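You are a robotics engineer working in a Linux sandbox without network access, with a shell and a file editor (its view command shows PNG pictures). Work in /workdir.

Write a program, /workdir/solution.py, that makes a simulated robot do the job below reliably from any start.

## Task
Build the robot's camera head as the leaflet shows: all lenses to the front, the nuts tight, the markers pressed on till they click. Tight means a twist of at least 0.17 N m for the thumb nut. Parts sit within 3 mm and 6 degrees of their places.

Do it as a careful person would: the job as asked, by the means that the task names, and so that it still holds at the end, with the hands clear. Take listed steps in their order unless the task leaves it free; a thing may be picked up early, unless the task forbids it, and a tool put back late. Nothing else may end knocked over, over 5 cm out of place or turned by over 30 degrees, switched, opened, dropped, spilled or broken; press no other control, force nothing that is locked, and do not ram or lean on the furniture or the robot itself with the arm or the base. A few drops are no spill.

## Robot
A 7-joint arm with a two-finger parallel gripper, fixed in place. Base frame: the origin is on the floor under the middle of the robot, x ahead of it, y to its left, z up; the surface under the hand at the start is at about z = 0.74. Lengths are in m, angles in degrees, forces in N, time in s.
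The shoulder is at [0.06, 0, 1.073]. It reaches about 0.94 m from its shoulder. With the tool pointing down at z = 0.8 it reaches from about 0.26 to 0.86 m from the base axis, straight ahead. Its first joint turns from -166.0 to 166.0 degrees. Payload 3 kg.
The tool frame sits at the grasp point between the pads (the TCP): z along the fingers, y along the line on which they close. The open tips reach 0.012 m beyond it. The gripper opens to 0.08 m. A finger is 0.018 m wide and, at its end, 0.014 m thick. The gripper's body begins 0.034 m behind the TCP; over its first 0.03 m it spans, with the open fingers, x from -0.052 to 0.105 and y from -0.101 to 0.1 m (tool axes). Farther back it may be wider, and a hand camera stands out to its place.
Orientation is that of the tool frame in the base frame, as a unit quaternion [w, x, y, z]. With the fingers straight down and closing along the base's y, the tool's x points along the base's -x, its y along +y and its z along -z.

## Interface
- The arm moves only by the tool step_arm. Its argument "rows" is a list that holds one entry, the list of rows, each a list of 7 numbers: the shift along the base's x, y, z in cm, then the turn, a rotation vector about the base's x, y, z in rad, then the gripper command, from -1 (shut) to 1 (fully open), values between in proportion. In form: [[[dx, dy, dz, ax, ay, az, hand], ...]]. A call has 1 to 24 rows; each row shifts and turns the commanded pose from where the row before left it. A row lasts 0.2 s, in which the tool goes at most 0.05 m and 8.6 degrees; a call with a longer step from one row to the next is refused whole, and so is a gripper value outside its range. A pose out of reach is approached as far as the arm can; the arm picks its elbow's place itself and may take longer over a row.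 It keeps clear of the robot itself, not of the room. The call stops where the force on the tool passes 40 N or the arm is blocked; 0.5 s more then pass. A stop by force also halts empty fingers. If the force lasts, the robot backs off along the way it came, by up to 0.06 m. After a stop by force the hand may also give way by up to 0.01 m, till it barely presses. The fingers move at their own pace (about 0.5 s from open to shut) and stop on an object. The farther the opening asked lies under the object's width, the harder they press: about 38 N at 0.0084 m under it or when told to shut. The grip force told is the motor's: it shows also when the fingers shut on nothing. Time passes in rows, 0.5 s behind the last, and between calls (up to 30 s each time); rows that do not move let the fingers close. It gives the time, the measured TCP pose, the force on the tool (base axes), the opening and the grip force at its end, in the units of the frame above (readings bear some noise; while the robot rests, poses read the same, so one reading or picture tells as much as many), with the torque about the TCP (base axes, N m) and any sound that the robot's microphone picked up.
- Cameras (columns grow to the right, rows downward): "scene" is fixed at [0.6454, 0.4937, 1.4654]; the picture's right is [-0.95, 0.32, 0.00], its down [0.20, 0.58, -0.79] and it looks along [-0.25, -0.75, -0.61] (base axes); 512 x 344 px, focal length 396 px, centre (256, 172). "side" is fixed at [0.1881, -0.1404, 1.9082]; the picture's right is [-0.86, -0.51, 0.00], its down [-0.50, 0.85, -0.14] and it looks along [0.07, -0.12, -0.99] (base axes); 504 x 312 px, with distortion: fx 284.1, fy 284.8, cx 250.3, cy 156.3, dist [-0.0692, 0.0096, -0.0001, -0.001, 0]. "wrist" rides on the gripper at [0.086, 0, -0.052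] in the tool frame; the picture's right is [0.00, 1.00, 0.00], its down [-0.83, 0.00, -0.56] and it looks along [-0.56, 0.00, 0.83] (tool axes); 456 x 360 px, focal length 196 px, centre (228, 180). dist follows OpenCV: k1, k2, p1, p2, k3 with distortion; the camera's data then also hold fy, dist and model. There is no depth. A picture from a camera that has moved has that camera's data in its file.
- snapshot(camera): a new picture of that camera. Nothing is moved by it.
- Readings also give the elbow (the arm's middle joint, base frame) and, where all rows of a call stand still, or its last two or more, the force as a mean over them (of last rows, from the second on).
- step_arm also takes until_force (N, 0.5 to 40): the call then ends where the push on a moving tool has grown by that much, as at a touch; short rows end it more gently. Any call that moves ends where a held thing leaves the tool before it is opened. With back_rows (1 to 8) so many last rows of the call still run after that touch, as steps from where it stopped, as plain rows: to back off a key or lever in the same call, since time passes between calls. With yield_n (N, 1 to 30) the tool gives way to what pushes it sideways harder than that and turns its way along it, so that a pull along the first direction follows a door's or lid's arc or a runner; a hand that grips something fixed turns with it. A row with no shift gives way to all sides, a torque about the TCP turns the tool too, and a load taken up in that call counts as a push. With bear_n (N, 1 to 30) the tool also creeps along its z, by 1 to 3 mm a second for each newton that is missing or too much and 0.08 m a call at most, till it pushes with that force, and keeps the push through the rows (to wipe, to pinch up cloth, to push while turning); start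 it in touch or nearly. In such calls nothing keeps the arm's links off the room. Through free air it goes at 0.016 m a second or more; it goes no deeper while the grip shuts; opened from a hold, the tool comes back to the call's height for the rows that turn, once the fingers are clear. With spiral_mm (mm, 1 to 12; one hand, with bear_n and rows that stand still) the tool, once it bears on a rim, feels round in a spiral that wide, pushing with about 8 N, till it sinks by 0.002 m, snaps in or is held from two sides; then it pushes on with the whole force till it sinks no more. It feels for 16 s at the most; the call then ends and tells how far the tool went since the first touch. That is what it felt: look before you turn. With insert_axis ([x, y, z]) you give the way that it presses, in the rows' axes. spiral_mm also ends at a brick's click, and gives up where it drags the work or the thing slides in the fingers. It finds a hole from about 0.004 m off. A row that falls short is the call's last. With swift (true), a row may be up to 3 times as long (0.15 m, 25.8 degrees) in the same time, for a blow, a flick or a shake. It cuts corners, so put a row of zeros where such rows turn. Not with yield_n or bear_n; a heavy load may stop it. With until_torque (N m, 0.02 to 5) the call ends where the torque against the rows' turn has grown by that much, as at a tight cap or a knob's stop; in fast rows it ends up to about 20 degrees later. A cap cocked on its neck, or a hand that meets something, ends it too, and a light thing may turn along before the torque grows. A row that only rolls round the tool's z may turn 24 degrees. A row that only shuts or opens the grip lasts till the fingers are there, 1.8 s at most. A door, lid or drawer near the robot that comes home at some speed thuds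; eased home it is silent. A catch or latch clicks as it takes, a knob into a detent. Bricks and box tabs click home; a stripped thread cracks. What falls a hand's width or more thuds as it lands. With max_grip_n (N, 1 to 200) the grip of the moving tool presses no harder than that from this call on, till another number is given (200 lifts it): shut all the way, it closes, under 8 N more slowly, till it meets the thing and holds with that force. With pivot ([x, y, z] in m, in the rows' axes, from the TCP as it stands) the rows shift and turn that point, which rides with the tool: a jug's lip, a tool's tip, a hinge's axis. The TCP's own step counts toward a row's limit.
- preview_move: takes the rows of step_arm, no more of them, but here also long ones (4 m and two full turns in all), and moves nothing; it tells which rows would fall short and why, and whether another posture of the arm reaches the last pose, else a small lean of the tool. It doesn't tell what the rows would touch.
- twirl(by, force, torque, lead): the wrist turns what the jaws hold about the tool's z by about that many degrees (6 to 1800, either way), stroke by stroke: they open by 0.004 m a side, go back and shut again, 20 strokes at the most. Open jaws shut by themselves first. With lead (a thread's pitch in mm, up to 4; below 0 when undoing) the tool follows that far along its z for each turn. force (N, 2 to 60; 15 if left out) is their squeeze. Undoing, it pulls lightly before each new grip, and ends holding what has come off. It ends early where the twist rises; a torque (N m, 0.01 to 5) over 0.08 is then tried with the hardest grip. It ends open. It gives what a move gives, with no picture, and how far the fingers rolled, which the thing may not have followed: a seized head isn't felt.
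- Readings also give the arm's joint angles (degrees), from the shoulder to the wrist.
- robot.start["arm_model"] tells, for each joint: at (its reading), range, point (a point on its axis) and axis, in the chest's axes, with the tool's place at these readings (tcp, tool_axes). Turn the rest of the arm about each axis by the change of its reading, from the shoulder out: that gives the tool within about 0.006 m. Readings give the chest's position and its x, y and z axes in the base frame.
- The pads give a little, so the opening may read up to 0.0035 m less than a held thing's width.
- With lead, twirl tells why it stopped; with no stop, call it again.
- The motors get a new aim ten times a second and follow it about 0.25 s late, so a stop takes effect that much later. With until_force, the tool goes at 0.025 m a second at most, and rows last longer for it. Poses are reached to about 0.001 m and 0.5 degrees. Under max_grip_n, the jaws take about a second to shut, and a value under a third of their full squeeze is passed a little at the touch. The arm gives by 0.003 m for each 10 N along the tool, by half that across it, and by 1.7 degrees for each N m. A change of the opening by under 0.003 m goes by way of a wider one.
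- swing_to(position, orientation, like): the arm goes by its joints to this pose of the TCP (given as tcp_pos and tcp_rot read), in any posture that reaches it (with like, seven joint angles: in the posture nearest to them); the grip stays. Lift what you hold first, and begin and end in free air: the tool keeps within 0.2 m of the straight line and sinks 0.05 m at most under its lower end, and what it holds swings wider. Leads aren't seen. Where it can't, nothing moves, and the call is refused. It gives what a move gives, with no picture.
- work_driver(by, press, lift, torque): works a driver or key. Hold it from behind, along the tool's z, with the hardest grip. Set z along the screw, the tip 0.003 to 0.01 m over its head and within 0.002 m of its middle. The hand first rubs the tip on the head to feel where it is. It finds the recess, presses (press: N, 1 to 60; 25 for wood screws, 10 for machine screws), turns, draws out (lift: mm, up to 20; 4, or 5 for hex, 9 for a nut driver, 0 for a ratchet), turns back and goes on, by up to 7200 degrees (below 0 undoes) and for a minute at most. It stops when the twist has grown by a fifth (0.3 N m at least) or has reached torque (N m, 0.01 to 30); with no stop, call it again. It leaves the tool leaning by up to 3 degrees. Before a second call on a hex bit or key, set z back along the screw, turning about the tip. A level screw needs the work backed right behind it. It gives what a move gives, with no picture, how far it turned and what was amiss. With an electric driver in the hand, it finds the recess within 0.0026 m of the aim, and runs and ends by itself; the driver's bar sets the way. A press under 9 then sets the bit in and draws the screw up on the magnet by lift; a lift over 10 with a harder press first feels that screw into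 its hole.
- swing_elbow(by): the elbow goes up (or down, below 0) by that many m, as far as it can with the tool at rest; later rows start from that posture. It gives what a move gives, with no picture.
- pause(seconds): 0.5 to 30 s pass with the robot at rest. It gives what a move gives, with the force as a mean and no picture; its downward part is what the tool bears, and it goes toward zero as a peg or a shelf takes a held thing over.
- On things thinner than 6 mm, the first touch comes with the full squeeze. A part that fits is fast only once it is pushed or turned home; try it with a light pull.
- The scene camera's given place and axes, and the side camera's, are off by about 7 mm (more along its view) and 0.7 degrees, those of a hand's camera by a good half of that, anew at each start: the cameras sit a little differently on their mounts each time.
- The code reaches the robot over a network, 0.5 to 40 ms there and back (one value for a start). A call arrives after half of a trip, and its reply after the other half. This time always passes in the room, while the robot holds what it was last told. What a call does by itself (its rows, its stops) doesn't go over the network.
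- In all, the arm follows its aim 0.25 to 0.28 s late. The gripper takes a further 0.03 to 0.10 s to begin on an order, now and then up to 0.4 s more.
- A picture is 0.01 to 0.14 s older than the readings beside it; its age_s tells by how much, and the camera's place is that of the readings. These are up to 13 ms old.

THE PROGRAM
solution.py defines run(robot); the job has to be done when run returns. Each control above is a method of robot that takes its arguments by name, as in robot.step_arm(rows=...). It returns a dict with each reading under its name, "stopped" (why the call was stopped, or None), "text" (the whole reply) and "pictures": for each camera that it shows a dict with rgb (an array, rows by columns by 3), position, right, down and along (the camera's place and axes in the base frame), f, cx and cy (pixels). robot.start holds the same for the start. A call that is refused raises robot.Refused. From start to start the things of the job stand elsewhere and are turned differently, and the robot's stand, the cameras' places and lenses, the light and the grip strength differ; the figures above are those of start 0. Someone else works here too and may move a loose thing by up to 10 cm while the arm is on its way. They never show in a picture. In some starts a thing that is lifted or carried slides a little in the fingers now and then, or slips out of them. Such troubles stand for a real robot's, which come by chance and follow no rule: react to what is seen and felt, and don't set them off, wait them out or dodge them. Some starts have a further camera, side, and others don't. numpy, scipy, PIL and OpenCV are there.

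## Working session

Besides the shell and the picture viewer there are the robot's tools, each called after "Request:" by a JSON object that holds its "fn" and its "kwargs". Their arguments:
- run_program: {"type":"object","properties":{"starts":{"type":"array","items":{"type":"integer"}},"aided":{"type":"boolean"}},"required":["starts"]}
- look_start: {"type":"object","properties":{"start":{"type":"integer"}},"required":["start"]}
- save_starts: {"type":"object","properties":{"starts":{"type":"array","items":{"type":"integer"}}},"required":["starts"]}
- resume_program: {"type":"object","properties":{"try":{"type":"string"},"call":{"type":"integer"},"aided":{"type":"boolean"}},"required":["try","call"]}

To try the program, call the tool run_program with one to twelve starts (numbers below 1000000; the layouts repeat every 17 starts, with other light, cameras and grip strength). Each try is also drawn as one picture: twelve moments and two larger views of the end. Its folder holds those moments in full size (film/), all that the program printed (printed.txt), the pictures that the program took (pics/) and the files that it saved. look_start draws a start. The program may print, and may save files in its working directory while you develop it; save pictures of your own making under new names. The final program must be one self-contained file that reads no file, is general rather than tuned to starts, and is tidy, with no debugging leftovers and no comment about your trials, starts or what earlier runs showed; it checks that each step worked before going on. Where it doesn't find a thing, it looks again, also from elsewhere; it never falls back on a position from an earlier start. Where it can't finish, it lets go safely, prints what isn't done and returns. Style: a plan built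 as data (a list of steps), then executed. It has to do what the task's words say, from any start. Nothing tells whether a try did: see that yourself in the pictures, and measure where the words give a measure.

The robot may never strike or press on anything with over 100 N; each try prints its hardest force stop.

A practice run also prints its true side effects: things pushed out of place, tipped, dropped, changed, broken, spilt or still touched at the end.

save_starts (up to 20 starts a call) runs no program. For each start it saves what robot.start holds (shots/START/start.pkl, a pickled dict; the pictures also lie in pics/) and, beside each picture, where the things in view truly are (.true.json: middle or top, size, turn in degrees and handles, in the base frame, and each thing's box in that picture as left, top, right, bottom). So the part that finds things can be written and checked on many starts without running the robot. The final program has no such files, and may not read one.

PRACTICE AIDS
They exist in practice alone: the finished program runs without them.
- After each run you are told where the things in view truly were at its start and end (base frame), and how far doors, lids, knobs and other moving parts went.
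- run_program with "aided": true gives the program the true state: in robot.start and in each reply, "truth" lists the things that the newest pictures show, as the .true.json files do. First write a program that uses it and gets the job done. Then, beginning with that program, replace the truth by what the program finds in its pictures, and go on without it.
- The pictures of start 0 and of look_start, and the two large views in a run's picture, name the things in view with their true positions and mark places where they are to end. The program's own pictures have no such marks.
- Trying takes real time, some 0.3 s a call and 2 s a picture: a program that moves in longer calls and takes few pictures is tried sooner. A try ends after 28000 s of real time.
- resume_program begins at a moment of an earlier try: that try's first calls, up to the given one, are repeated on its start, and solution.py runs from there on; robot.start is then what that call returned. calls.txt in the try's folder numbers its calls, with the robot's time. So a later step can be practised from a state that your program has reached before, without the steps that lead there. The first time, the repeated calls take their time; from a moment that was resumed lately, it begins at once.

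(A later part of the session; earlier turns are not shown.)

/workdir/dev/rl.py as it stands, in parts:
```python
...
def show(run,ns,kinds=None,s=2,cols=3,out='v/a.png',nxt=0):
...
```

```bash
cd /workdir && cat src/g_eyes.py src/h_job.py
```

```text
# ---------------------------------------------------------------- keeping track of the things

Sighting = namedtuple("Sighting", "quality kind pose evidence")
FIXTURES = (BASE, PLATE_ON_STAND, TRAY, LEAFLET)
SURE = 0.3


@functools.cache
def rests(kind):
    """The poses in which a thing can lie on a level, the upright one first, each with its model."""
    tips = [("x", 0), ("x", 90), ("x", 180)] + ([] if kind.round else [("x", -90), ("y", 90), ("y", -90)])
    poses = [shifted(tip, -apply(tip, kind.model.corners)[:, 2].min() * UP) for tip in itertools.starmap(turn, tips)]
    return [(pose, Model(moved(kind.model.solids, pose), 1.0) if k else kind.model) for k, pose in enumerate(poses)]


def table_places(view, height):
    """The spots of the table's top that the view shows."""
    tone = cv2.GaussianBlur(tones(view.raw), (0, 0), 1.5)
    places = view.on_level(np.stack(np.meshgrid(*map(np.arange, view.size)), -1), height)[..., :2]
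    near = np.linalg.norm(places - SHOULDER[:2], axis=-1) < 1.1
    greenness = -tone[..., 1] - tone[..., 2]
    colour = np.median(tone[near & (greenness > np.percentile(greenness[near], 70))], axis=0)
    mask = near & (np.linalg.norm((tone - colour) * [0.2, 1, 1], axis=-1) < 0.09)
    mask = cv2.morphologyEx(mask.astype(np.uint8), cv2.MORPH_OPEN, np.ones((5, 5)))
    _, labels, stats, _ = cv2.connectedComponentsWithStats(mask)
    areas = stats[1:, cv2.CC_STAT_AREA]
    return places[np.isin(labels, 1 + np.flatnonzero(areas > 0.04 * areas.max()))].astype(np.float32)


class Bench:
    """What the robot knows of the table and the things on it, from the hand's camera."""

    def __init__(self, arm):
        self.arm, self.things, self.table = arm, [], 0.74
        self.gain, self.correction = np.ones(3), np.eye(4)
        self.outline = cv2.convexHull(table_places(View(arm.robot.start["pictures"]["scene"]), self.table))

    def all(self, kind):
        return [thing for thing in self.things if thing.kind is kind]

    def room(self, *without):
        return Room([thing for thing in self.things if thing not in without and thing.host is not self.arm], self.table)

    def inside_table(self, point):
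        return cv2.pointPolygonTest(self.outline, (float(point[0]), float(point[1])), True)

    def look(self):
        picture = self.arm.robot.snapshot(camera="wrist")["pictures"]["wrist"]
        hand = (hand_in_view(round(self.arm.width)), self.arm.pose)
        return View(picture, [hand]).balanced(self.gain, self.correction)

    def learn_colours(self, views):
        """Takes the table's known colour as the measure of the camera's cast."""
        pixels = np.vstack([view.raw[:220:4, ::4].reshape(-1, 3) for view in views])
        greenness = -tones(pixels)[:, 1:].sum(1)
        self.gain = np.array(COLOURS["table"]) / np.median(pixels[greenness > np.percentile(greenness, 60)], axis=0)

    def neighbours(self, kind, pose, without=()):
        middle = apply(pose, kind.model.middle)
        return [(thing.kind.model, thing.pose) for thing in self.things if thing not in without and (
            thing.host is self.arm or np.linalg.norm(thing.middle - middle) < kind.model.radius + thing.kind.model.radius + 0.05)]

    def match(self, kind, pose, views, free=FLAT, spans=(6, 3, 1.5, 1), without=(), axes=np.eye(3), most=400):
        """Fits a thing to the views from a guess. Tells how good the match is and how much speaks for it."""
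        others = self.neighbours(kind, pose, without)
        result = fit(kind.model, pose, views, free, spans, others, axes, most=most)
        quality = result.support * likeness(kind.model, result.pose, views, others)
        return Sighting(quality, kind, result.pose, result.length * (result.support - 0.45))

    def grounded(self, kind, pose, without=()):
        """The pose, raised or lowered till the thing stands on the table or on what lies there."""
        over = apply(pose, kind.model.middle) * [1, 1, 0] + 2 * UP
        floor = self.table
        for thing in self.things:
            if thing.kind in (TRAY, STAND, BASE, TOP_PLATE) and thing not in without and thing.kind is not kind:
                run, _ = thing.kind.model.cast(apply(inverse(thing.pose), over), -thing.pose[2:3, :3])
                floor = max(floor, 2 - run[0])
        return shifted(pose, (floor - apply(pose, kind.model.corners)[:, 2].min()) * UP)

    def taken(self, sighting, without=()):
        """Whether a thing that is already known fills the place of this sighting."""
        points = apply(sighting.pose, sighting.kind.skin[::max(1, len(sighting.kind.skin) // 200)])
        for thing in self.things:
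            if thing not in without and thing.kind is not STAND:
                local, corners = apply(inverse(thing.pose), points), thing.kind.model.corners
                top = TRAY_TOP * MM if thing.kind is TRAY else corners[:, 2].max()
                within = (local > corners.min(0) - [MM, MM, 0.03]) & (local < [*corners.max(0)[:2] + MM, top + MM])
                if within.all(1).mean() > (0.9 if thing.kind is TRAY else 0.3):
                    return True
        return False

    def sightings(self, kind, count, evidence, views, ways=1, allowed=True, without=()):
        """The places at which the views may show such a thing, in the first so many of its ways to lie."""
        found = []
        for number, (rest, model) in enumerate(rests(kind)[:ways]):
            span = 360 if abs(rest[2, 2]) < 0.5 else kind.period
            turns = list(range(0, span, 3 if kind is LEAFLET else 6 if model.radius > 0.05 else 15))
            free = slack(20, 20, 3, 6, 6, 20) if number else FLAT
            for _, spot in search(model, evidence, turns, count + (2 if kind in FIXTURES else 5), allowed):
                poses = [spot @ alike @ rest for alike in kind.lookalikes]
                poses = poses if kind in FIXTURES else [self.grounded(kind, pose, without) for pose in poses]
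                near = nearest_views(views, kind.model, poses[0], 4)
                if near:
                    found.append(max((self.match(kind, pose, near, free, (5, 3, 1.5), without, most=120) for pose in poses),
                                     key=lambda sighting: sighting.evidence))
        return sorted(found, key=lambda sighting: -sighting.quality)

    def take_stock(self, wanted, views, least=SURE):
        """Adds the wanted kinds of things that are still missing, the big ones first."""
        def missing(kind):
            return wanted.count(kind) - len(self.all(kind))

        def admit(found):
            for sighting in sorted(found, key=lambda sighting: -sighting.quality):
                if sighting.quality > least and missing(sighting.kind) and not self.taken(sighting):
                    self.things.append(Thing(sighting.kind, sighting.pose))

        if missing(LEAFLET):
            admit(self.sightings(LEAFLET, 1, Evidence(views, SHOULDER, 1.1, self.table, 6 * MM, [0]), views))
        low, high = np.maximum(self.outline[:, 0].min(0), -1), np.minimum(self.outline[:, 0].max(0), 1)
        evidence = Evidence(views, (low + high) / 2, (high - low).max() / 2 + 0.1, self.table, 4 * MM, LEVELS)
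        allowed = np.linalg.norm(evidence.places - SHOULDER[:2], axis=1) < 1.0
        for leaflet in self.all(LEAFLET):
            local = (evidence.places - leaflet.pose[:2, 3]) @ leaflet.pose[:2, :2]
            allowed &= (np.abs(local[:, 0]) > 0.21) | (local[:, 1] < 0)
        for big in (True, False):
            kinds = [kind for kind in dict.fromkeys(wanted) if missing(kind) and (kind.model.radius > 0.09) == big]
            admit([sighting for kind in kinds if kind is not LEAFLET
                   for sighting in self.sightings(kind, wanted.count(kind), evidence, views, allowed=allowed)])
        return [kind for kind in dict.fromkeys(wanted) if missing(kind)]

    def markers_on(self, tray, views):
        """The best match of a marker for each of the tray's pins, the best first."""
        found = [max((self.match(kind, tray.pose @ at(x, y, TRAY_TOP), views, slack(0.5, 0.5), (2, 1.5), most=150)
                      for kind in (SHORT_MARKER, LONG_MARKER)), key=lambda sighting: sighting.evidence) for x, y in TRAY_PINS]
        return sorted(found, key=lambda sighting: -sighting.evidence)


# ---------------------------------------------------------------- the work

class Mishap(Exception):
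    """Something did not go as planned."""


class Worker:
    """Finds, takes and fits the parts."""

    def __init__(self, robot):
        self.arm = Arm(robot)
        self.bench = Bench(self.arm)
        self.held = self.hold = None

    # ---- getting about

    def boxes(self):
        """The hand and what it holds."""
        boxes = hand_boxes(max(self.arm.width, self.arm.opening))
        if self.held:
            corners = apply(self.held.local, self.held.kind.model.corners) / MM
            boxes = np.vstack([boxes, [np.c_[corners.min(0), corners.max(0)]]])
        return boxes

    def glide(self, goal):
        """Goes straight to a pose near the work, feeling for anything in the way."""
        if not self.arm.move(goal, until_force=8):
            raise Mishap("the hand met something on its way")

    def travel(self, goal):
        """Goes to a pose: straight if that is short and clear, else up, over everything and down."""
        arm, room, boxes = self.arm, self.bench.room(), self.boxes()
        need = min(room.gap(arm.pose, boxes), room.gap(goal, boxes)) - 2
        near = np.linalg.norm((goal - arm.pose)[:2, 3]) < 40 * MM and apart(goal, arm.pose)[1] < 12
        if not (near and all(room.gap(pose, boxes) >= need for pose in straight(arm.pose, goal, 10 * MM))):
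            tallest = max(apply(thing.pose, thing.kind.model.corners)[:, 2].max()
                          for thing in self.bench.things if thing.kind is not LEAFLET and thing is not self.held)
            way = plan_way(arm.pose, goal, boxes, room, tallest + 16 * MM + max(hang(arm.pose, boxes), hang(goal, boxes)))
            if way is None:
                raise Mishap("there is no clear way")
            top, swings = way
            if apart(arm.pose, top)[0] > 2 and not arm.move(top, 15 * MM):
                raise Mishap("the hand was stopped as it rose")
            if not all(arm.swing(pose, joints) for pose, joints in swings):
                raise Mishap("the arm could not swing there")
        if max(apart(arm.pose, goal)) > 2:
            self.glide(goal)

    def view_of(self, point, bearing=None, tilt=15, distance=150):
        """Goes where the camera sees the point well and takes a picture."""
        bearing = azimuth(point) if bearing is None else bearing
        vantage = plan_vantage(point, bearing, tilt, distance, self.boxes(), self.bench.room())
        if vantage is None:
            raise Mishap("there is no place to look from")
        self.travel(vantage)
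        return self.bench.look()

    # ---- getting to know the table

    def sweep(self, rings, z):
        """Pictures of the table from high arcs round the robot, above all that stands on it."""
        inside = [a for a in range(-160, 161, 2) if self.bench.inside_table(polar(0.62, a, 0)) > 0.12] or [-90, 90]
        bearings = np.linspace(inside[0], inside[-1], 2 + (inside[-1] - inside[0]) // 22)
        views = []
        for ring in rings:
            here = azimuth(self.arm.pose[:3, 3])
            for bearing in bearings[::1 if abs(here - bearings[0]) < abs(here - bearings[-1]) else -1]:
                pose = tool_pose(polar(ring, bearing, z), bearing, -15)
                joints = posture(pose)[0]
                if joints is not None and self.arm.swing(pose, joints):
                    views.append(self.bench.look())
        spots = [table_places(view, self.bench.table) for view in views]
        self.bench.outline = cv2.convexHull(np.vstack([self.bench.outline[:, 0], *spots]))
        return views

    def calibrate(self, base):
        """Looks at the base from all round to learn how the camera sits on the hand. Returns the views if it worked."""
        bench, bearing = self.bench, azimuth(base.middle)
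        views = [self.view_of(base.middle, bearing + aside, tilt, 200)
                 for aside, tilt in ((-60, 48), (0, -8), (60, 22), (120, 48), (180, 22), (240, -8))]
        results = []
        for alike in BASE.lookalikes:
            results.append(fit(BASE.model, base.pose @ alike, [view.balanced(bench.gain, np.eye(4)) for view in views],
                               slack(20, 20, 10, yaw=10), (10, 7, 5, 3, 2, 1.5, 1, 1), mount=slack(4, 4, 4, 0.6, 0.6, 0.6)))
        best = max(results, key=lambda result: result.support)
        if best.support < 0.55:
            return []
        bench.correction, bench.table = best.correction, best.pose[2, 3]
        base.put(best.pose)
        return views

    def survey(self, wanted):
        """Finds all that the plan needs, looking again from elsewhere for what is missing."""
        bench, views, calibrated = self.bench, [], False
        for rings, z in (((0.36, 0.62), 1.05), ((0.5, 0.3), 1.1), ((0.7, 0.42), 1.07)):
            views += self.sweep(rings, z)
            bench.learn_colours(views)
            if not calibrated:
                bench.things = []
                bench.take_stock([LEAFLET, BASE], [view.balanced(bench.gain, np.eye(4)) for view in views], 0.15)
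                close = self.calibrate(bench.all(BASE)[0]) if bench.all(BASE) and bench.all(LEAFLET) else []
                if not close:
                    continue
                views, calibrated, bench.things = views + close, True, bench.all(BASE)
            missing = bench.take_stock(wanted, [view.balanced(bench.gain, bench.correction) for view in views])
            if not missing:
                return self.sort_out()
        raise Mishap("not found: " + ", ".join(kind.name for kind in (missing if calibrated else [BASE])))

    def sort_out(self):
        """Tells the top plate from its stand, and the markers on their tray."""
        bench = self.bench
        both, tray = bench.all(PLATE_ON_STAND)[0], bench.all(TRAY)[0]
        bench.things.remove(both)
        bench.things += [Thing(STAND, both.pose), Thing(TOP_PLATE, both.pose @ at(z=RAILS))]
        views = []
        for aside in (0, 50, -50, 180):
            views.append(self.view_of(tray.middle, azimuth(tray.middle) + aside, 35, 210))
            self.follow(tray, views[-1])
            found = bench.markers_on(tray, views[-2:])[:4]
            if found[-1].quality > SURE and sum(sighting.kind is LONG_MARKER for sighting in found) == 2:
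                bench.things += [Thing(sighting.kind, sighting.pose, tray) for sighting in found]
                return
        raise Mishap("the markers are not on their tray")

    # ---- following the things

    def follow(self, thing, view):
        """Finds the thing anew in the view, or near where it was. Tells whether it was still about in its place."""
        bench, kind, before = self.bench, thing.kind, thing.pose
        riders = [other for other in bench.things if other.host is thing]
        sighting = bench.match(kind, before, [view], spans=(8, 4, 2, 1.5, 1), without=[thing])
        if sighting.quality < GOOD:
            evidence = Evidence([view], thing.middle, 0.14 + kind.model.radius, bench.table, 4 * MM, LEVELS)
            found = bench.sightings(kind, 1, evidence, [view], without=[thing, *riders])
            found = [other for other in found if not bench.taken(other, [thing, *riders])]
            sighting = max([sighting, *found], key=lambda other: other.quality)
        if sighting.quality < SURE:
            raise Mishap(f"the {kind.name} is not to be seen")
        root = thing.host if thing.seated else thing
        root.put(sighting.pose @ inverse(before) @ root.pose, root.host)
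        return apart(sighting.pose, before)[0] < 4

    def find_front(self, thing):
        """Looks at a part from its sides till it is clear which of them is the front."""
        views = []
        for aside in (0, 180, 90, -90):
            bearing = heading(thing.pose) + 90
            bearing += aside + 180 * (abs(wrap(bearing - azimuth(thing.middle))) > 90)
            views.append(self.view_of(thing.middle, bearing, 40 if thing.kind is SENSOR else 15, 110 + 600 * thing.kind.model.radius))
            if not self.follow(thing, views[-1]):
                views = views[-1:]
            found = sorted((self.bench.match(thing.kind, thing.pose @ alike, views, without=[thing])
                            for alike in thing.kind.lookalikes), key=lambda sighting: -sighting.evidence)
            thing.put(found[0].pose)
            if found[0].evidence > found[1].evidence + 15:
                return
        raise Mishap(f"the front of the {thing.kind.name} can't be made out")

    # ---- taking and setting down

    def pick(self, thing, goals):
        """Takes the thing in a grasp that suits one of the goals. Returns the tool's pose at that goal."""
        arm, bench = self.arm, self.bench
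        for _ in range(3):
            if len(thing.kind.lookalikes) > 1:
                self.find_front(thing)
            route = plan_route(thing, goals, bench.room(thing))
            if route is None:
                raise Mishap(f"there is no way to grip the {thing.kind.name}")
            grasp, arm.opening = inverse(thing.pose) @ route.pick, route.opening
            if all(self.hover_over(thing, grasp, height) for height in (HOVER,)):
                break
        else:
            raise Mishap(f"the {thing.kind.name} does not stay where it is")
        tool = thing.pose @ grasp
        arm.move(shifted(tool, 25 * MM * way_out(thing.pose)))
        self.glide(tool)
        arm.settle(tool, 0.5)
        arm.grip(0)
        if abs(arm.width + 1 - route.grasp.width) > 4:
            arm.grip(route.opening)
            raise Mishap(f"the fingers missed the {thing.kind.name}")
        view = bench.look()
        standing = bench.match(thing.kind, thing.pose, [view], spans=(6, 3, 1.5, 1), without=[thing]).pose
        self.held = thing
        thing.put(standing, arm)
        self.hold = inverse(self.in_hand(view).pose) @ standing
        arm.move(shifted(arm.pose, HOVER * MM * way_out(standing)), 10 * MM)
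        return route.place @ inverse(route.grasp.tool)

    def hover_over(self, thing, grasp, height):
        self.travel(shifted(thing.pose @ grasp, height * MM * way_out(thing.pose)))
        if abs(self.arm.width - self.arm.opening) > 2:
            self.arm.grip(self.arm.opening)
        return self.follow(thing, self.bench.look())

    def in_hand(self, view):
        thing = self.held
        return self.bench.match(thing.kind, thing.pose, [view], slack(3, 0.5, 3, 0.5, 6, 1), (6, 3, 1.5, 1), [thing],
                                self.arm.pose[:3, :3])

    def check_hold(self, view):
        """Finds out how the held part sits in the fingers now."""
        if self.arm.width < 8:
            raise Mishap(f"the {self.held.kind.name} slipped out")
        now = self.in_hand(view).pose @ self.hold
        if max(apart(now, self.held.pose)) > 1.2:
            self.held.put(now, self.arm)

    def let_go(self, pose, host=None):
        """Opens the fingers and draws them back from the part, which is then taken to have this pose."""
        thing, self.held = self.held, None
        line = way_out(thing.pose)
        thing.put(pose, host)
        self.arm.grip(self.arm.width + 1 + RELEASE)
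        self.arm.move(shifted(self.arm.aim, HOVER * MM * line), 6 * MM)

    def lower(self, goal, force, beyond=1.5):
        """Lowers the held part till it bears on something. Tells how many mm it stays above the goal."""
        tool = goal @ inverse(self.held.local)
        self.arm.move(shifted(tool, -beyond * MM * UP), 1.2 * MM, until_force=force)
        return (self.held.pose - goal)[2, 3] / MM

    def line_up(self, step, host, goal):
        """Brings the held part just over its place. Returns the goal as it lies now."""
        arm, relative = self.arm, inverse(host.pose) @ goal
        for _ in range(4):
            entry = shifted(host.pose @ relative, (step.entry + 2) * MM * UP)
            tool = entry @ inverse(self.held.local)
            self.travel(shifted(tool, 20 * MM * way_out(entry)) @ at(y=step.aside))
            view = self.bench.look()
            self.check_hold(view)
            if self.follow(host, view):
                break
        entry = shifted(host.pose @ relative, (step.entry + 2) * MM * UP)
        tool = entry @ inverse(self.held.local)
        if step.aside:
            arm.move(shifted(tool, 20 * MM * UP))
        self.glide(tool)
        arm.settle(tool, 0.25)
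        return host.pose @ relative

    # ---- the ways to fit a part

    def set_in(self, goal):
        short = self.lower(goal, 4)
        return short < 1.5

    def screw_on(self, goal):
        self.lower(goal, 3)
        for _ in range(6):
            reply = self.arm.call("twirl", by=1800, force=15, torque=0.25, lead=1.0)
            if "twist" in reply["text"]:
                break
        return True

    def press_on(self, goal):
        short = self.lower(goal, 25, 10)
        return short < 1.5

    def fit_part(self, step):
        bench = self.bench
        host = bench.all(step.host)[0]
        loose = [thing for thing in bench.all(step.kind) if not thing.seated]
        goals = [(host.pose @ step.seat @ step.tilt, 0)]
        routes = [plan_route(thing, goals, bench.room(thing)) for thing in loose]
        thing = loose[int(np.argmin([route.cost if route else np.inf for route in routes]))]
        goal = self.pick(thing, goals)
        for _ in range(3):
            goal = self.line_up(step, host, goal)
            if getattr(self, step.way)(goal):
                break
            self.arm.move(shifted(self.arm.pose, (step.entry + 5) * MM * UP), 5 * MM)
        else:
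            raise Mishap(f"the {thing.kind.name} would not go in")
        self.let_go(goal @ inverse(step.tilt), bench.all(BASE)[0])
        thing.seated = True
        self.follow(host, bench.look())


# ---------------------------------------------------------------- the plan

GOOD = 0.5
Step = namedtuple("Step", "name kind host seat entry way tilt aside", defaults=("set_in", np.eye(4), 0))
RIM, PIN = 4.7, 10.0
CORNERS = list(zip(("front left", "back left", "front right", "back right"), STUDS))
PLAN = [
    Step("left blue camera", BLUE_CAMERA, BASE, at(-62, -16, DECK), RIM),
    Step("orange camera", ORANGE_CAMERA, BASE, at(0, -16, DECK), RIM),
    Step("right blue camera", BLUE_CAMERA, BASE, at(62, -16, DECK), RIM),
    Step("circuit board", BOARD, BASE, at(0, 28, DECK), PIN),
    *[Step(f"{name} spacer", SPACER, BASE, at(x, y, DECK), STUD_TOP - DECK) for name, (x, y) in CORNERS],
    Step("top plate", TOP_PLATE, BASE, at(z=DECK + SPACER_HEIGHT), STUD_TOP - DECK - SPACER_HEIGHT, aside=70),
    *[Step(f"{name} thumb nut", NUT, TOP_PLATE, at(x, y, PLATE), STUD_TOP - DECK - SPACER_HEIGHT - PLATE, "screw_on")
      for name, (x, y) in CORNERS],
    Step("left short marker", SHORT_MARKER, TOP_PLATE, at(-18, 18, PLATE), PIN, "press_on"),
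    Step("right short marker", SHORT_MARKER, TOP_PLATE, at(54, 18, PLATE), PIN, "press_on"),
    Step("left long marker", LONG_MARKER, TOP_PLATE, at(-54, 18, PLATE), PIN, "press_on"),
    Step("right long marker", LONG_MARKER, TOP_PLATE, at(18, 18, PLATE), PIN, "press_on"),
    # The sensor goes in tipped forward on its front edge, so that the hand passes the long markers.
    Step("depth sensor", SENSOR, TOP_PLATE, at(0, -11, PLATE), RIM, tilt=at(y=-11.5) @ turn("x", 17) @ at(y=12)),
    Step("left lamp", LAMP, TOP_PLATE, at(-84, 0, PLATE), RIM),
    Step("right lamp", LAMP, TOP_PLATE, at(84, 0, PLATE), RIM),
]


def run(robot):
    worker = Worker(robot)
    parts = [step.kind for step in PLAN if step.kind not in (TOP_PLATE, SHORT_MARKER, LONG_MARKER)]
    worker.survey([LEAFLET, BASE, TRAY, PLATE_ON_STAND, *parts])
    for step in PLAN:
        worker.fit_part(step)
        print("done:", step.name)
```

```bash
cd /workdir && cat dev/build.py dev/trace.py dev/rl.py dev/t10.py dev/t15.py
```

```text
"""build.py final | dev [stop_step] | resume RUN STEP [stop_step] [extra.py]"""
import sys,glob,pickle,base64,zlib
src=''.join(open(f).read() for f in sorted(glob.glob('/workdir/src/*.py')))
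a=sys.argv[1:]
extra=''.join(open(x).read() for x in a if x.endswith('.py')); a=[x for x in a if not x.endswith('.py')]
if a[0]!='final':
    src+=open('/workdir/dev/trace.py').read()
    if a[0]=='dev' and len(a)>1: src+='\n_sv=Worker.survey\n_all=list(PLAN)\n_fp=Worker.fit_part\ndef _f(w,step):\n    if [s.name for s in PLAN].index(step.name)>=%d: raise KeyError("stop")\n    _fp(w,step)\nWorker.fit_part=_f\n'%int(a[1])
    if a[0]=='resume':
        s=pickle.load(open('/workdir/runs/%s/step_%02d.pkl'%(a[1],int(a[2])),'rb')); stop=int(a[3]) if len(a)>3 else 99
        src+='''
_ST=_pk.loads(_zl.decompress(_b64.b64decode(%r)))
def _bi(b,arm): b.arm=arm
Bench.__init__=_bi
def _sv(w,*a): _restore(w,_ST); _S['calls']=_ST['calls']
Worker.survey=_sv
_fp=Worker.fit_part
def _f(w,step):
    k=[s.name for s in PLAN].index(step.name)
    if k>=%d: _before_step(w,step); raise KeyError("stop")
    if k>=%d: _fp(w,step)
Worker.fit_part=_f
'''%(base64.b64encode(zlib.compress(pickle.dumps(s))).decode(),stop,int(a[2]))
        print('resume at call',s['calls'])
    if a[0]=='at':
        s=pickle.load(open('/workdir/runs/%s/%s.pkl'%(a[1],a[2]),'rb'))
        src+='''
_ST=_pk.loads(_zl.decompress(_b64.b64decode(%r)))
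def _bi(b,arm): b.arm=arm
Bench.__init__=_bi
def _worker(robot):
    w=Worker(robot); _restore(w,_ST); _S['calls']=_ST['calls']
    w.held=next((t for t in w.bench.things if t.host is w.arm),None); return w
'''%base64.b64encode(zlib.compress(pickle.dumps(s))).decode()
        print('resume at call',s['calls'])
    src+=extra
open('/workdir/solution.py','w').write(src); compile(src,'solution.py','exec'); print(len(src.split('\n')),'lines')


# ---- DEV TRACE
import pickle as _pk, time as _time, traceback as _tb, base64 as _b64, zlib as _zl
_KINDS={k:v for k,v in globals().items() if isinstance(v,Kind)}; _KN={id(v):k for k,v in _KINDS.items()}
_S={'looks':0,'calls':0,'w':None}
def _ps(p):
    r=Rotation.from_matrix(p[:3,:3]).as_euler('xyz',degrees=True); return '[%.1f %.1f %.1f|%.1f %.1f %.1f]'%(*(p[:3,3]*1e3),*r)
def _log(*a): print('%4d %6.1f'%(_S['calls'],_S['w'].arm.reply['clock']),*a,flush=True)
def _state(w):
    b=w.bench
    return dict(things=[(_KN[id(t.kind)],t.pose,'arm' if t.host is w.arm else b.things.index(t.host) if t.host in b.things else None,t.seated) for t in b.things],
        table=b.table,gain=b.gain,correction=b.correction,outline=b.outline,tool=w.arm.pose,width=w.arm.width,calls=_S['calls'],opening=w.arm.opening)
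def _restore(w,s):
    b=w.bench; b.table,b.gain,b.correction,b.outline=s['table'],s['gain'],s['correction'],s['outline']
    b.things=[Thing(_KINDS[k],p) for k,p,_,_ in s['things']]
    for t,(k,p,h,se) in zip(b.things,s['things']):
        t.seated=se
        if h is not None: t.put(p,w.arm if h=='arm' else b.things[h])
    w.arm.opening=s['opening']
def _wrap(cls,name,after=None,before=None):
    f=getattr(cls,name)
    def g(self,*a,**k):
        c=before(self,*a,**k) if before else None
        r=f(self,*a,**k)
        if after: after(self,r,c,*a,**k)
        return r
    setattr(cls,name,g)
def _after_call(arm,r,c,control,**k):
    _S['calls']+=1
    t=r['text']; extra=[l for l in t.split('\n') if not l.startswith(('clock','tcp_','ft_force','torque','gripper_','joint angles','elbow','chest','truth'))]
    odd=r.get('stopped') or control!='step_arm' and control!='swing_to' or 'sound' in t.lower() or 'click' in t or 'thud' in t
    if odd: _log('  CALL',control,{a:b for a,b in k.items() if a!='rows'},'|',' '.join(extra)[:330],'F',r['ft_force'],'T',r['torque'],'z %.1f w %.1f'%(arm.pose[2,3]*1e3,arm.width))
_wrap(Arm,'call',_after_call)
def _after_look(b,v,c):
    _S['calls']+=1; _S['looks']+=1; v.number=_S['looks']
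    _pk.dump(_state(_S['w']),open('look_%03d.pkl'%_S['looks'],'wb'))
_wrap(Bench,'look',_after_look)
_wrap(Arm,'settle',lambda a,r,c,pose,*x:_log('  settle',np.round((a.pose-pose)[:3,3]*1e3,2),'%.2fdeg'%apart(a.pose,pose)[1],'n',_S['calls']-c,np.round(a.joints).astype(int).tolist()),lambda *a:_S['calls'])
_wrap(Arm,'swing',lambda a,r,c,pose,j:None if r and abs(a.joints-j).max()<8 else _log('  SWING',r,_ps(pose),np.round(j),np.round(a.joints)))
_m=Bench.match
def _match(self,kind,pose,views,free=FLAT,spans=(6,3,1.5,1),without=(),axes=np.eye(3),most=400):
    r=_m(self,kind,pose,views,free,spans,without,axes,most)
    if most==400: _log('  match',kind.name,[v.number for v in views],'q %.2f e %.0f'%(r.quality,r.evidence),'d',_ps(inverse(pose)@r.pose),'' if axes is np.eye(3) else '')
    return r
Bench.match=_match
_p=plan_route
def plan_route(thing,goals,room):
    t=_time.time(); r=_p(thing,goals,room)
    if r is None or _time.time()-t>2: _log('  route',thing.kind.name,r and round(r.cost),'%.1fs'%(_time.time()-t))
    _S['route']=r; return r
_wrap(Worker,'pick',lambda w,r,c,thing,*a,**k:_log('  picked',thing.kind.name,'cost %.0f lean %.0f w %.1f'%(_S['route'].cost,lean_of(_S['route'].pick),w.arm.width),'local',_ps(thing.local),'hold',_ps(w.hold)))
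_wrap(Worker,'lower',lambda w,r,c,*a,**k:_log('  lower short %.2f'%r,'F',w.arm.reply['ft_force'],'off',_ps(inverse(a[0])@w.held.pose)))
_wrap(Worker,'survey',lambda w,r,c,*a:(_log('SURVEY table %.2f'%(w.bench.table*1e3),'corr',_ps(w.bench.correction)),[print('      ',t.kind.name,_ps(t.pose)) for t in w.bench.things]))
def _before_step(w,step):
    k=[s.name for s in PLAN].index(step.name); _pk.dump(_state(w),open('step_%02d.pkl'%k,'wb')); _log('STEP',k,step.name)
_wrap(Worker,'fit_part',None,_before_step)
_wrap(Worker,'__init__',lambda w,r,c,robot:_S.update(w=w))
_mi=Mishap.__init__
def _mishap(self,*a): _log('MISHAP',*a); Exception.__init__(self,*a)
Mishap.__init__=_mishap
_run=run
def run(robot):
    try: _run(robot)
    except Exception: _tb.print_exc(file=__import__('sys').stdout)
"""offline access to traced runs"""
exec(open('dev/lib.py').read())
import types,os
KINDS={k:v for k,v in globals().items() if isinstance(v,Kind)}
def state(run,n,what='look'): return pickle.load(open('runs/%s/%s_%0*d.pkl'%(run,what,3 if what=='look' else 2,n),'rb'))
def bench_of(s):
    b=Bench.__new__(Bench); b.arm=types.SimpleNamespace(pose=s['tool'],width=s['width']); b.table,b.gain,b.correction,b.outline=s['table'],s['gain'],s['correction'],s['outline']
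    b.things=[Thing(KINDS[k],p) for k,p,_,_ in s['things']]
    for t,(k,p,h,se) in zip(b.things,s['things']):
        t.seated=se
        if h is not None: t.put(p,b.arm if h=='arm' else b.things[h])
    return b
def look(run,n,cal=None):
    s=state(run,n); cal=cal or s; f=sorted(glob.glob('runs/%s/pics/*wrist.png'%run)); f=f[len(f)-len(glob.glob('runs/%s/look_*'%run))+n-1]
    d=json.load(open(f[:-3]+'json')); d['rgb']=cv2.imread(f)[...,::-1]
    v=View(d,[(hand_in_view(round(s['width'])),s['tool'])]).balanced(cal['gain'],cal['correction']); v.number=n; v.age=d['age_s']; v.tool=s['tool']; return v
def show(run,ns,kinds=None,s=2,cols=3,out='v/a.png',nxt=0):
    ims=[]
    for n in ns:
        v=look(run,n); b=bench_of(state(run,n+nxt)); im=cv2.resize(v.rgb.clip(0,255).astype('u1')[...,::-1],None,fx=s,fy=s,interpolation=cv2.INTER_CUBIC)
        for t in b.things:
            if t.kind is LEAFLET or (kinds is not None and t.kind not in kinds): continue
            o=visible_outline(v,t.kind.model,t.pose,b.neighbours(t.kind,t.pose,[t]),most=600)
            for q in v.project(apply(t.pose,o.points)): cv2.circle(im,tuple(np.round((q+.5)*s*8-4).astype(int)),4,(0,255,255),-1,shift=3)
        cv2.putText(im,str(n),(5,22),0,.8,(0,0,255),2); ims.append(im)
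    ims+=[ims[0]*0]*(-len(ims)%cols); cv2.imwrite(out,np.vstack([np.hstack(ims[i:i+cols]) for i in range(0,len(ims),cols)]))
__name__='x'
exec(open('dev/t8.py').read())
K={'head base':BASE,'top plate':TOP_PLATE,'tray':TRAY,'blue camera':BLUE_CAMERA,'orange camera':ORANGE_CAMERA,'circuit board':BOARD,'spacer':SPACER,'depth sensor':SENSOR,'yellow lamp':LAMP,'thumb nut':NUT}
def world(r):
    V=prep(r); m=LEAFLET.model
    E=Evidence(V,SHOULDER,1.1,.74,6*MM,[0]); s,p=search(m,E,list(range(0,360,3)),1)[0]
    T=[Thing(K[n],q) for n,q in truth(r) if n in K]+[Thing(LEAFLET,p)]
    T+=[Thing(STAND,t.pose@at(z=-20)) for t in T if t.kind is TOP_PLATE]
    return T
TOP=DECK+SPACER_HEIGHT+PLATE
SEATS=[(BLUE_CAMERA,at(-62,-16,DECK)),(ORANGE_CAMERA,at(0,-16,DECK)),(BLUE_CAMERA,at(62,-16,DECK)),(BOARD,at(0,28,DECK))]+[(SPACER,at(x,y,DECK)) for x,y in STUDS]+[(TOP_PLATE,at(z=TOP-6))]+[(NUT,at(x,y,TOP)) for x,y in STUDS]+[('m',0),(SENSOR,at(0,-11+.6-12,TOP)@turn('x',17)@at(y=12)),(LAMP,at(-84,0,TOP)),(LAMP,at(84,0,TOP))]
for r in [RUNS[int(a)] for a in sys.argv[1:]]:
    T=world(r); base=T[0]; out=[]; t0=time.time()
    for kind,seat in SEATS:
        if kind=='m':
            T+=[Thing(k,base.pose@at(x,18,TOP)) for k,x in ((LONG_MARKER,-54),(SHORT_MARKER,-18),(LONG_MARKER,18),(SHORT_MARKER,54))]; continue
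        C=[t for t in T if t.kind is kind and not t.seated]
        if not C: continue
        t=C[0]; t1=time.time(); room=Room([o for o in T if o is not t],.74); R=plan_route(t,[(base.pose@seat,0)],room)
        if R is None: out.append('%s NONE r=%.2f'%(kind.name,radius(t.pose[:3,3])))
        else: out.append('%s %.0f(%d,%d g%.1f)%s'%(kind.name[:3],R.cost,lean_of(R.pick),lean_of(R.place),room.gap(R.place,hand_boxes(R.grasp.width+RELEASE)),' %.1fs'%(time.time()-t1) if time.time()-t1>1 else ''))
        t.put(base.pose@seat); t.seated=True
    print(r[-7:],'%.0fs'%(time.time()-t0),' '.join(out))
exec(open('dev/ds.py').read())
import types
WANT=[LEAFLET,BASE,TRAY,PLATE_ON_STAND,BLUE_CAMERA,BLUE_CAMERA,ORANGE_CAMERA,BOARD,SENSOR,LAMP,LAMP]+[SPACER,NUT]*4
N={'base':'head base','lamp':'yellow lamp'}
for r in [RUNS[int(a)] for a in sys.argv[1:]]:
    V=views(r); T=truth(r); t0=time.time()
    arm=types.SimpleNamespace(robot=types.SimpleNamespace(start={'pictures':{'scene':pickle.load(open(r+'/start.pkl','rb'))['scene']}}))
    B=Bench(arm); B.learn_colours(V)
    for v in V: v.balanced(B.gain,B.correction)
    b=T[0][1]; W=nearest_views(V,BASE.model,b,8); f=fit(BASE.model,b,W,slack(1,1,yaw=1),(8,6,4,3,2,1.5),mount=slack(4,4,4,.6,.6,.6),most=200); B.correction=f.correction
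    for v in V: v.balanced(B.gain,B.correction)
    miss=B.take_stock(WANT,V); out=[]
    for t in B.things:
        if t.kind is STAND: continue
        d=[(np.linalg.norm((t.pose-q)[:2,3])*1e3,wrap(heading(t.pose)-heading(q))) for nn,q in T if nn==N.get(t.kind.name,t.kind.name)]; d=min(d) if d else (0,0)
        q=B.match(t.kind,t.pose,nearest_views(V,t.kind.model,t.pose,4),spans=(1.5,),without=[t]).quality
        a=0 if t.kind.round else wrap(d[1]*360/t.kind.period)*t.kind.period/360
        out.append('%s%.2f'%(t.kind.name[:2],q)+('(%d,%d)'%(d[0],a) if d[0]>7 or abs(a)>8 else ''))
    for kind in miss:
        for n,q in T:
            if n==N.get(kind.name,kind.name) and min([np.linalg.norm((t.pose-q)[:2,3]) for t in B.all(kind)]+[1])>.01:
                W=nearest_views(V,kind.model,q,4); out.append('| %s q=%.2f'%(n,B.match(kind,q,W).quality)); cv2.imwrite('/tmp/m%s.png'%r.split('start')[1],np.vstack([draw(w,[(kind.model,q)],3,size=(360,200)) for w in (W*4)[:4]]))
    print(r[-7:],'%.0fs'%(time.time()-t0),[k.name for k in miss],' '.join(out))
```

```bash
cd /workdir && ls runs/012_start1 | head -50; ls runs/012_start1/pics | tail -30; cat runs/012_start1/printed.txt | cut -c1-220 | tail -90
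```

```text
calls.txt
film
film.png
look_001.pkl
look_002.pkl
look_003.pkl
look_004.pkl
look_005.pkl
look_006.pkl
look_007.pkl
look_008.pkl
look_009.pkl
look_010.pkl
look_011.pkl
look_012.pkl
look_013.pkl
look_014.pkl
look_015.pkl
look_016.pkl
look_017.pkl
look_018.pkl
look_019.pkl
look_020.pkl
look_021.pkl
look_022.pkl
look_023.pkl
look_024.pkl
look_025.pkl
look_026.pkl
look_027.pkl
look_028.pkl
look_029.pkl
pics
printed.txt
solution.py
step_00.pkl
step_01.pkl
036_wrist.json
036_wrist.png
038_wrist.json
038_wrist.png
040_wrist.json
040_wrist.png
044_wrist.json
044_wrist.png
048_wrist.json
048_wrist.png
053_wrist.json
053_wrist.png
063_wrist.json
063_wrist.png
070_wrist.json
070_wrist.png
078_wrist.json
078_wrist.png
083_wrist.json
083_wrist.png
088_wrist.json
088_wrist.png
092_wrist.json
092_wrist.png
099_wrist.json
099_wrist.png
104_wrist.json
104_wrist.png
116_wrist.json
116_wrist.png
  41   49.6   match tray [19] q 0.87 e 243 d [0.1 1.3 0.0|0.0 0.0 -0.3] 
  41   49.6 SURVEY table 740.61 corr [2.7 -0.4 1.7|0.1 0.2 0.4]
       base [533.8 10.0 740.6|0.0 0.0 167.9]
       leaflet [747.2 -21.2 741.6|0.0 0.0 -99.5]
       tray [429.3 229.8 740.6|0.0 0.0 89.9]
       thumb nut [426.3 -126.4 740.6|0.0 0.0 1.3]
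       spacer [509.1 142.6 740.6|0.0 0.0 -4.0]
       depth sensor [568.9 -496.2 740.6|0.0 0.0 -23.8]
       thumb nut [416.7 -214.3 740.6|0.0 0.0 -1.0]
       thumb nut [492.8 -349.6 740.6|0.0 0.0 -1.6]
       thumb nut [420.6 -290.7 740.6|0.0 0.0 2.1]
       blue camera [575.8 153.4 740.6|0.0 0.0 -63.7]
       blue camera [540.0 249.0 740.6|0.0 0.0 -69.4]
       lamp [384.0 -352.5 740.6|0.0 0.0 -176.5]
       orange camera [622.7 326.2 740.6|0.0 0.0 41.0]
       lamp [366.4 -431.6 740.6|0.0 0.0 -113.3]
       spacer [347.7 313.2 740.6|0.0 0.0 -4.9]
       circuit board [333.1 205.8 740.6|0.0 0.0 118.5]
       spacer [499.4 357.2 740.6|0.0 0.0 3.9]
       spacer [674.9 161.9 740.6|0.0 0.0 -0.5]
       stand [612.4 -292.8 740.6|0.0 0.0 -106.8]
       top plate [612.4 -292.8 760.6|0.0 0.0 -106.8]
       long marker [406.1 252.7 748.6|0.0 0.0 89.9]
       short marker [406.1 206.8 748.6|0.0 0.0 89.9]
       short marker [406.1 160.8 748.6|0.0 0.0 89.9]
       long marker [406.1 298.7 748.6|0.0 0.0 89.9]
  41   49.6 STEP 0 left blue camera
  45   57.0   match blue camera [20] q 0.81 e 148 d [-0.1 -0.3 0.0|0.0 0.0 0.0] 
  52   63.0   settle [-0.4   0.42  0.39] 0.03deg n 5 [27, 30, 0, 129, 0, 20, -83]
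  54   64.5   match blue camera [21] q 0.76 e 164 d [-0.4 -0.4 0.0|0.0 0.0 -0.2] 
  54   64.5   match blue camera [21] q 0.81 e 191 d [-0.8 0.1 -0.6|0.1 0.7 -0.3] 
  55   65.9   picked blue camera cost 7 lean 0 w 55.8 local [0.2 -10.9 25.3|180.0 0.0 0.2] hold [0.8 -0.1 0.6|-0.1 -0.7 0.3]
  59   73.1   match blue camera [22] q 0.77 e 172 d [-0.2 0.4 0.1|0.3 -0.7 -0.4] 
  59   73.1   match base [22] q 0.75 e 357 d [-0.1 0.1 0.0|0.0 0.0 -0.1] 
  62   76.1   settle [ 0.06 -0.21 -0.18] 0.19deg n 2 [3, 24, -1, 130, 0, 25, 14]
  63   78.2   CALL step_arm {'until_force': 4} | joints allow a turn about the tool's z of: [140.0, -260.0] stopped in row 7: the force on the tool changed by as much as was asked; the commanded pose now lies on the row'
  63   78.2   lower short 0.91 F [0.0, -0.2, 1.2] off [0.2 0.5 0.9|-0.0 0.1 0.0]
  66   81.2   match base [23] q 0.76 e 369 d [-0.1 0.3 0.0|0.0 0.0 -0.1] 
done: left blue camera
  66   81.2 STEP 1 orange camera
  70   87.2   match orange camera [24] q 0.76 e 106 d [-0.9 -0.6 0.0|0.0 0.0 1.3] 
  70   87.2   match orange camera [24] q 0.76 e 107 d [0.0 -0.0 0.0|0.0 0.0 0.0] 
  70   87.2   match orange camera [24] q 0.39 e 2 d [-1.3 -0.6 0.0|0.0 0.0 -0.7] 
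  70   87.2   match orange camera [24] q 0.43 e 31 d [-0.2 0.8 0.0|0.0 0.0 0.1] 
  70   87.2   match orange camera [24] q 0.38 e -1 d [1.3 0.6 0.0|0.0 0.0 -0.8] 
  74   92.7   match orange camera [25] q 0.64 e 67 d [0.1 -1.2 0.0|0.0 0.0 0.0] 
  76   95.0   settle [-0.06  0.14  0.39] 0.17deg n 0 [30, 43, 0, 102, 0, 34, 78]
  78   96.0   match orange camera [26] q 0.53 e 71 d [-0.7 -0.9 0.0|0.0 0.0 -0.2] 
  78   96.0   match orange camera [26] q 0.72 e 133 d [-0.0 -0.2 -0.9|2.0 -0.0 -0.2] 
  79   97.4   picked orange camera cost 3 lean 0 w 35.4 local [-0.6 -0.7 29.3|-180.0 -0.3 90.2] hold [0.0 0.3 0.9|-2.0 0.1 0.2]
  83  105.9   match orange camera [27] q 0.59 e 137 d [0.5 -0.5 -1.0|1.3 -0.2 -0.3] 
  83  105.9   match base [27] q 0.81 e 212 d [0.0 -0.7 0.0|0.0 0.0 0.1] 
  84  107.3   settle [ 0.19  0.09 -0.7 ] 0.12deg n 0 [2, 16, 1, 141, -1, 23, -75]
  85  109.2   CALL step_arm {'until_force': 4} | joints allow a turn about the tool's z of: [240.0, -180.0] stopped in row 7: the force on the tool changed by as much as was asked; the commanded pose now lies on the row'
  85  109.2   lower short 2.60 F [0.1, 2.5, -1.2] off [-0.5 -0.9 2.6|-0.0 0.0 0.1]
  88  111.2   match orange camera [28] q 0.61 e 135 d [0.4 0.2 -1.0|1.4 -0.2 -0.3] 
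  88  111.2   match base [28] q 0.82 e 215 d [0.1 0.4 0.0|0.0 0.0 -0.0] 
  94  116.5   settle [ 0.39  0.38 -0.  ] 0.16deg n 5 [2, 16, 1, 141, -1, 23, -75]
  95  118.4   CALL step_arm {'until_force': 4} | joints allow a turn about the tool's z of: [240.0, -180.0] stopped in row 7: the force on the tool changed by as much as was asked; the commanded pose now lies on the row'
  95  118.4   lower short 2.50 F [0.3, 1.0, -0.3] off [-0.7 -1.3 2.5|0.0 -0.1 0.1]
  98  120.4   match orange camera [29] q 0.56 e 138 d [0.1 -0.1 -1.1|1.2 -0.3 0.0] 
  98  120.4   match base [29] q 0.81 e 210 d [-0.1 -0.0 0.0|0.0 0.0 -0.0] 
 104  125.6   settle [ 0.38 -0.63  0.5 ] 0.27deg n 5 [1, 16, 2, 141, 0, 23, -75]
 105  126.8   CALL step_arm {'until_force': 4} | joints allow a turn about the tool's z of: [240.0, -180.0] stopped in row 3: the force on the tool changed by as much as was asked; the commanded pose now lies on the row'
 105  126.8   lower short 5.10 F [-0.5, -0.3, -1.1] off [-0.3 0.4 5.1|-0.2 -0.0 -0.2]
 106  127.8 MISHAP the orange camera would not go in
Traceback (most recent call last):
  File "solution.py", line 1555, in run
    try: _run(robot)
         ~~~~^^^^^^^
  File "solution.py", line 1490, in run
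    worker.fit_part(step)
    ~~~~~~~~~~~~~~~^^^^^^
  File "solution.py", line 1563, in _f
    _fp(w,step)
    ~~~^^^^^^^^
  File "solution.py", line 1516, in g
    r=f(self,*a,**k)
  File "solution.py", line 1453, in fit_part
    raise Mishap(f"the {thing.kind.name} would not go in")
<run_path>.Mishap: the orange camera would not go in
```

```bash
cd /workdir && cat dev/lib.py; cat shots/1/pics/*scene.true.json | head -60
```

```text
import glob,pickle,sys,time,json
for _f in sorted(glob.glob('/workdir/src/*.py')): exec(compile(open(_f).read(),_f,'exec'))
def load(f,corr=np.eye(4)):
    d=pickle.load(open(f,'rb')); v=View(d['pic']); v.pose=v.told@corr; v.name=f
    v.tool=frame(d['last']['tcp_pos'],Rotation.from_quat(np.roll(d['last']['tcp_rot'],-1)).as_matrix()); v.blockers=[(hand_in_view(round(d['last'].get('gripper_width',.08)*1000)),v.tool)]; return v
def rectify(v,pose,z,xr,yr,s=4,grid=10):
    X,Y=np.meshgrid(np.arange(xr[0],xr[1],1/s),np.arange(yr[1],yr[0],-1/s))
    im=cv2.remap(v.rgb,v.project(apply(pose,np.stack([X,Y,X*0+z],-1)*MM)).astype('f4'),None,cv2.INTER_CUBIC).clip(0,255).astype('u1')[...,::-1].copy()
    if grid:
      for a in range(int(np.ceil(xr[0]/grid))*grid,xr[1],grid):
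        for b in range(int(np.ceil(yr[0]/grid))*grid,yr[1],grid): cv2.circle(im,(int((a-xr[0])*s),int((yr[1]-b)*s)),1+(a==0 or b==0),(0,0,255),-1)
    return im
def draw(v,items,s=3,pad=15,others=(),size=None):
    im=cv2.resize(v.rgb.clip(0,255).astype('u1')[...,::-1],None,fx=s,fy=s,interpolation=cv2.INTER_CUBIC); allp=[]
    for m,p in items:
        o=visible_outline(v,m,p,others,most=2000); px=v.project(apply(p,o.points)); allp.append(px)
        for q in px: cv2.circle(im,tuple(np.round((q+.5)*s*8-4).astype(int)),6,(0,255,255),-1,shift=3)
    P=np.vstack(allp)
    if size:
        c=(P.min(0)+P.max(0))/2 if len(P) else v.size/2
        return cv2.getRectSubPix(im,(size[0],size[1]),tuple((c*s).tolist()))
    return im
def ps(p):
    r=Rotation.from_matrix(p[:3,:3]).as_euler('xyz',degrees=True); return '[%.2f %.2f %.2f | %.2f %.2f %.2f]'%(*(p[:3,3]*1e3),*r)
def fitdims(make,params,pose,views,free=FLAT,mount=None,iters=4,span=2,others=()):
    """make(**params)->solids ; fits numeric params + pose (+mount)"""
    names=list(params); p=dict(params)
    for it in range(iters):
        m=Model(make(**p)); f=fit(m,pose,views,free,spans=(span,1.5),mount=mount,others=others,most=1500); pose=f.pose
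        S0=make(**p); J=[];r=[];W=[]
        dS=[make(**{**p,n:p[n]+.01}) for n in names]
        for v in views:
            o=visible_outline(v,m,pose,others,1500)
            if not len(o.points): continue
            e,c=find_edges(v,o,pose,span if it<iters-2 else 1.2)
            from scipy.spatial import cKDTree
            sid=m.edges[cKDTree(m.edges[:,:3]).query(o.points)[1],13].astype(int)
            def res(X,P=pose): return ((v.project(apply(P,X))-e)*o.normals).sum(1)
            r0=res(o.points); cols=[]
            for S in dS:
                X=o.points.copy()
                for k in np.unique(sid):
                    A=np.c_[S0[k].points,np.ones(len(S0[k].points))]; D=np.linalg.lstsq(A,S[k].points-S0[k].points,rcond=None)[0]
                    X[sid==k]+=np.c_[X[sid==k],np.ones((sid==k).sum())]@D
                cols.append((res(X)-r0)/.01)
            for i in np.flatnonzero(free):
                t=np.zeros(6);t[i]=1e-5; cols.append((res(o.points,pose@twist(t))-r0)/1e-2)
            if mount is not None:
                for i in range(6):
                    t=np.zeros(6);t[i]=1e-5; P0=v.pose; v.pose=P0@twist(t); cols.append((res(o.points)-r0)/1e-2); v.pose=P0
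            J.append(np.array(cols).T); r.append(r0); W.append(o.weights*c)
        J=np.vstack(J);r=np.concatenate(r);W=np.concatenate(W);d=np.zeros(J.shape[1])
        for k in range(5):
            w=W/(1+((r+J@d)/(.7 if it else 1.5))**2)**2; N=J.T@(w[:,None]*J)+np.eye(len(d))*.01; d=-np.linalg.solve(N,J.T@(w*r))
        for n,x in zip(names,d): p[n]+=x
        t=np.zeros(6); nf=len(np.flatnonzero(free)); t[np.flatnonzero(free)]=d[len(names):len(names)+nf]*1e-3; pose=pose@twist(t)
        if mount is not None:
            for v in views: v.pose=v.pose@twist(d[-6:]*1e-3)
    sd=np.sqrt(np.diag(np.linalg.inv(N)))
    print(' '.join('%s=%.2f(%.2f)'%(n,p[n],s) for n,s in zip(names,sd)),'| pose',ps(pose),'support %.2f rms %.2f'%(f.support,np.sqrt((w*(r+J@d)**2).sum()/w.sum())))
    return p,pose
{"time_s": 0.0, "things": [{"name": "head base", "centre": [0.534, 0.01, 0.793], "size": [0.24, 0.148, 0.105], "yaw": 168.0, "tilt": 0, "foot_top_z": [0.74, 0.845], "box": [161, 122, 262, 202]}, {"name": "blue camera", "centre": [0.565, 0.148, 0.756], "size": [0.03, 0.056, 0.032], "yaw": -64.0, "tilt": 0, "foot_top_z": [0.74, 0.772], "box": [154, 201, 182, 220]}, {"name": "blue camera", "centre": [0.53, 0.245, 0.756], "size": [0.03, 0.056, 0.032], "yaw": -69.0, "tilt": 0, "foot_top_z": [0.74, 0.772], "box": [141, 238, 172, 259]}, {"name": "orange camera", "centre": [0.625, 0.322, 0.757], "size": [0.036, 0.042, 0.034], "yaw": 42.0, "tilt": 0, "foot_top_z": [0.74, 0.774], "box": [84, 249, 107, 275]}, {"name": "circuit board", "centre": [0.333, 0.206, 0.751], "size": [0.11, 0.026, 0.022], "yaw": 119.0, "tilt": 0, "foot_top_z": [0.74, 0.762], "box": [244, 250, 260, 299]}, {"name": "spacer", "centre": [0.348, 0.313, 0.761], "size": [0.015, 0.015, 0.042], "yaw": 132.0, "tilt": 0, "foot_top_z":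 [0.74, 0.782], "box": [215, 301, 224, 320]}, {"name": "spacer", "centre": [0.499, 0.357, 0.761], "size": [0.015, 0.015, 0.042], "yaw": 164.0, "tilt": 0, "foot_top_z": [0.74, 0.782], "box": [130, 289, 143, 307]}, {"name": "spacer", "centre": [0.509, 0.143, 0.761], "size": [0.015, 0.015, 0.042], "yaw": 87.0, "tilt": 0, "foot_top_z": [0.74, 0.782], "box": [187, 207, 196, 224]}, {"name": "spacer", "centre": [0.674, 0.162, 0.761], "size": [0.015, 0.015, 0.042], "yaw": -146.0, "tilt": 0, "foot_top_z": [0.74, 0.782], "box": [119, 189, 130, 206]}, {"name": "top plate", "centre": [0.613, -0.293, 0.768], "size": [0.24, 0.088, 0.016], "yaw": -107.0, "tilt": 0, "foot_top_z": [0.76, 0.776], "box": [198, 80, 276, 124]}, {"name": "depth sensor", "centre": [0.569, -0.497, 0.753], "size": [0.11, 0.024, 0.027], "yaw": -24.0, "tilt": 0, "foot_top_z": [0.74, 0.767], "box": [274, 68, 293, 78]}, {"name": "yellow lamp", "centre": [0.384, -0.352, 0.755], "size": [0.022, 0.025, 0.03], "yaw": -176.0, "tilt": 0, "foot_top_z": [0.74, 0.77], "box": [314, 103, 324, 117]}, {"name": "yellow lamp", "centre": [0.365, -0.432, 0.755], "size": [0.022, 0.025, 0.03], "yaw": -112.0, "tilt": 0, "foot_top_z": [0.74, 0.77], "box": [328, 90, 339, 104]}, {"name": "thumb nut", "centre": [0.427, -0.127, 0.747], "size": [0.024, 0.024, 0.015], "yaw": 124.0, "tilt": 0, "foot_top_z": [0.74, 0.755], "box": [269, 151, 279, 160]}, {"name": "thumb nut", "centre": [0.417, -0.215, 0.747], "size": [0.024, 0.024, 0.015], "yaw": -80.0, "tilt": 0, "foot_top_z": [0.74, 0.755], "box": [286, 132, 295, 141]}, {"name": "thumb nut", "centre": [0.421, -0.292, 0.747], "size": [0.024, 0.024, 0.015], "yaw": -75.0, "tilt": 0, "foot_top_z": [0.74, 0.755], "box": [295, 116, 304, 124]}]}
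```

```bash
cd /workdir && cat > /tmp/a.py <<'E'
exec(open('dev/rl.py').read())
show('012_start1',[24,25,26,27,21,22],nxt=0)
E
python /tmp/a.py
```

```text
(no output)
```

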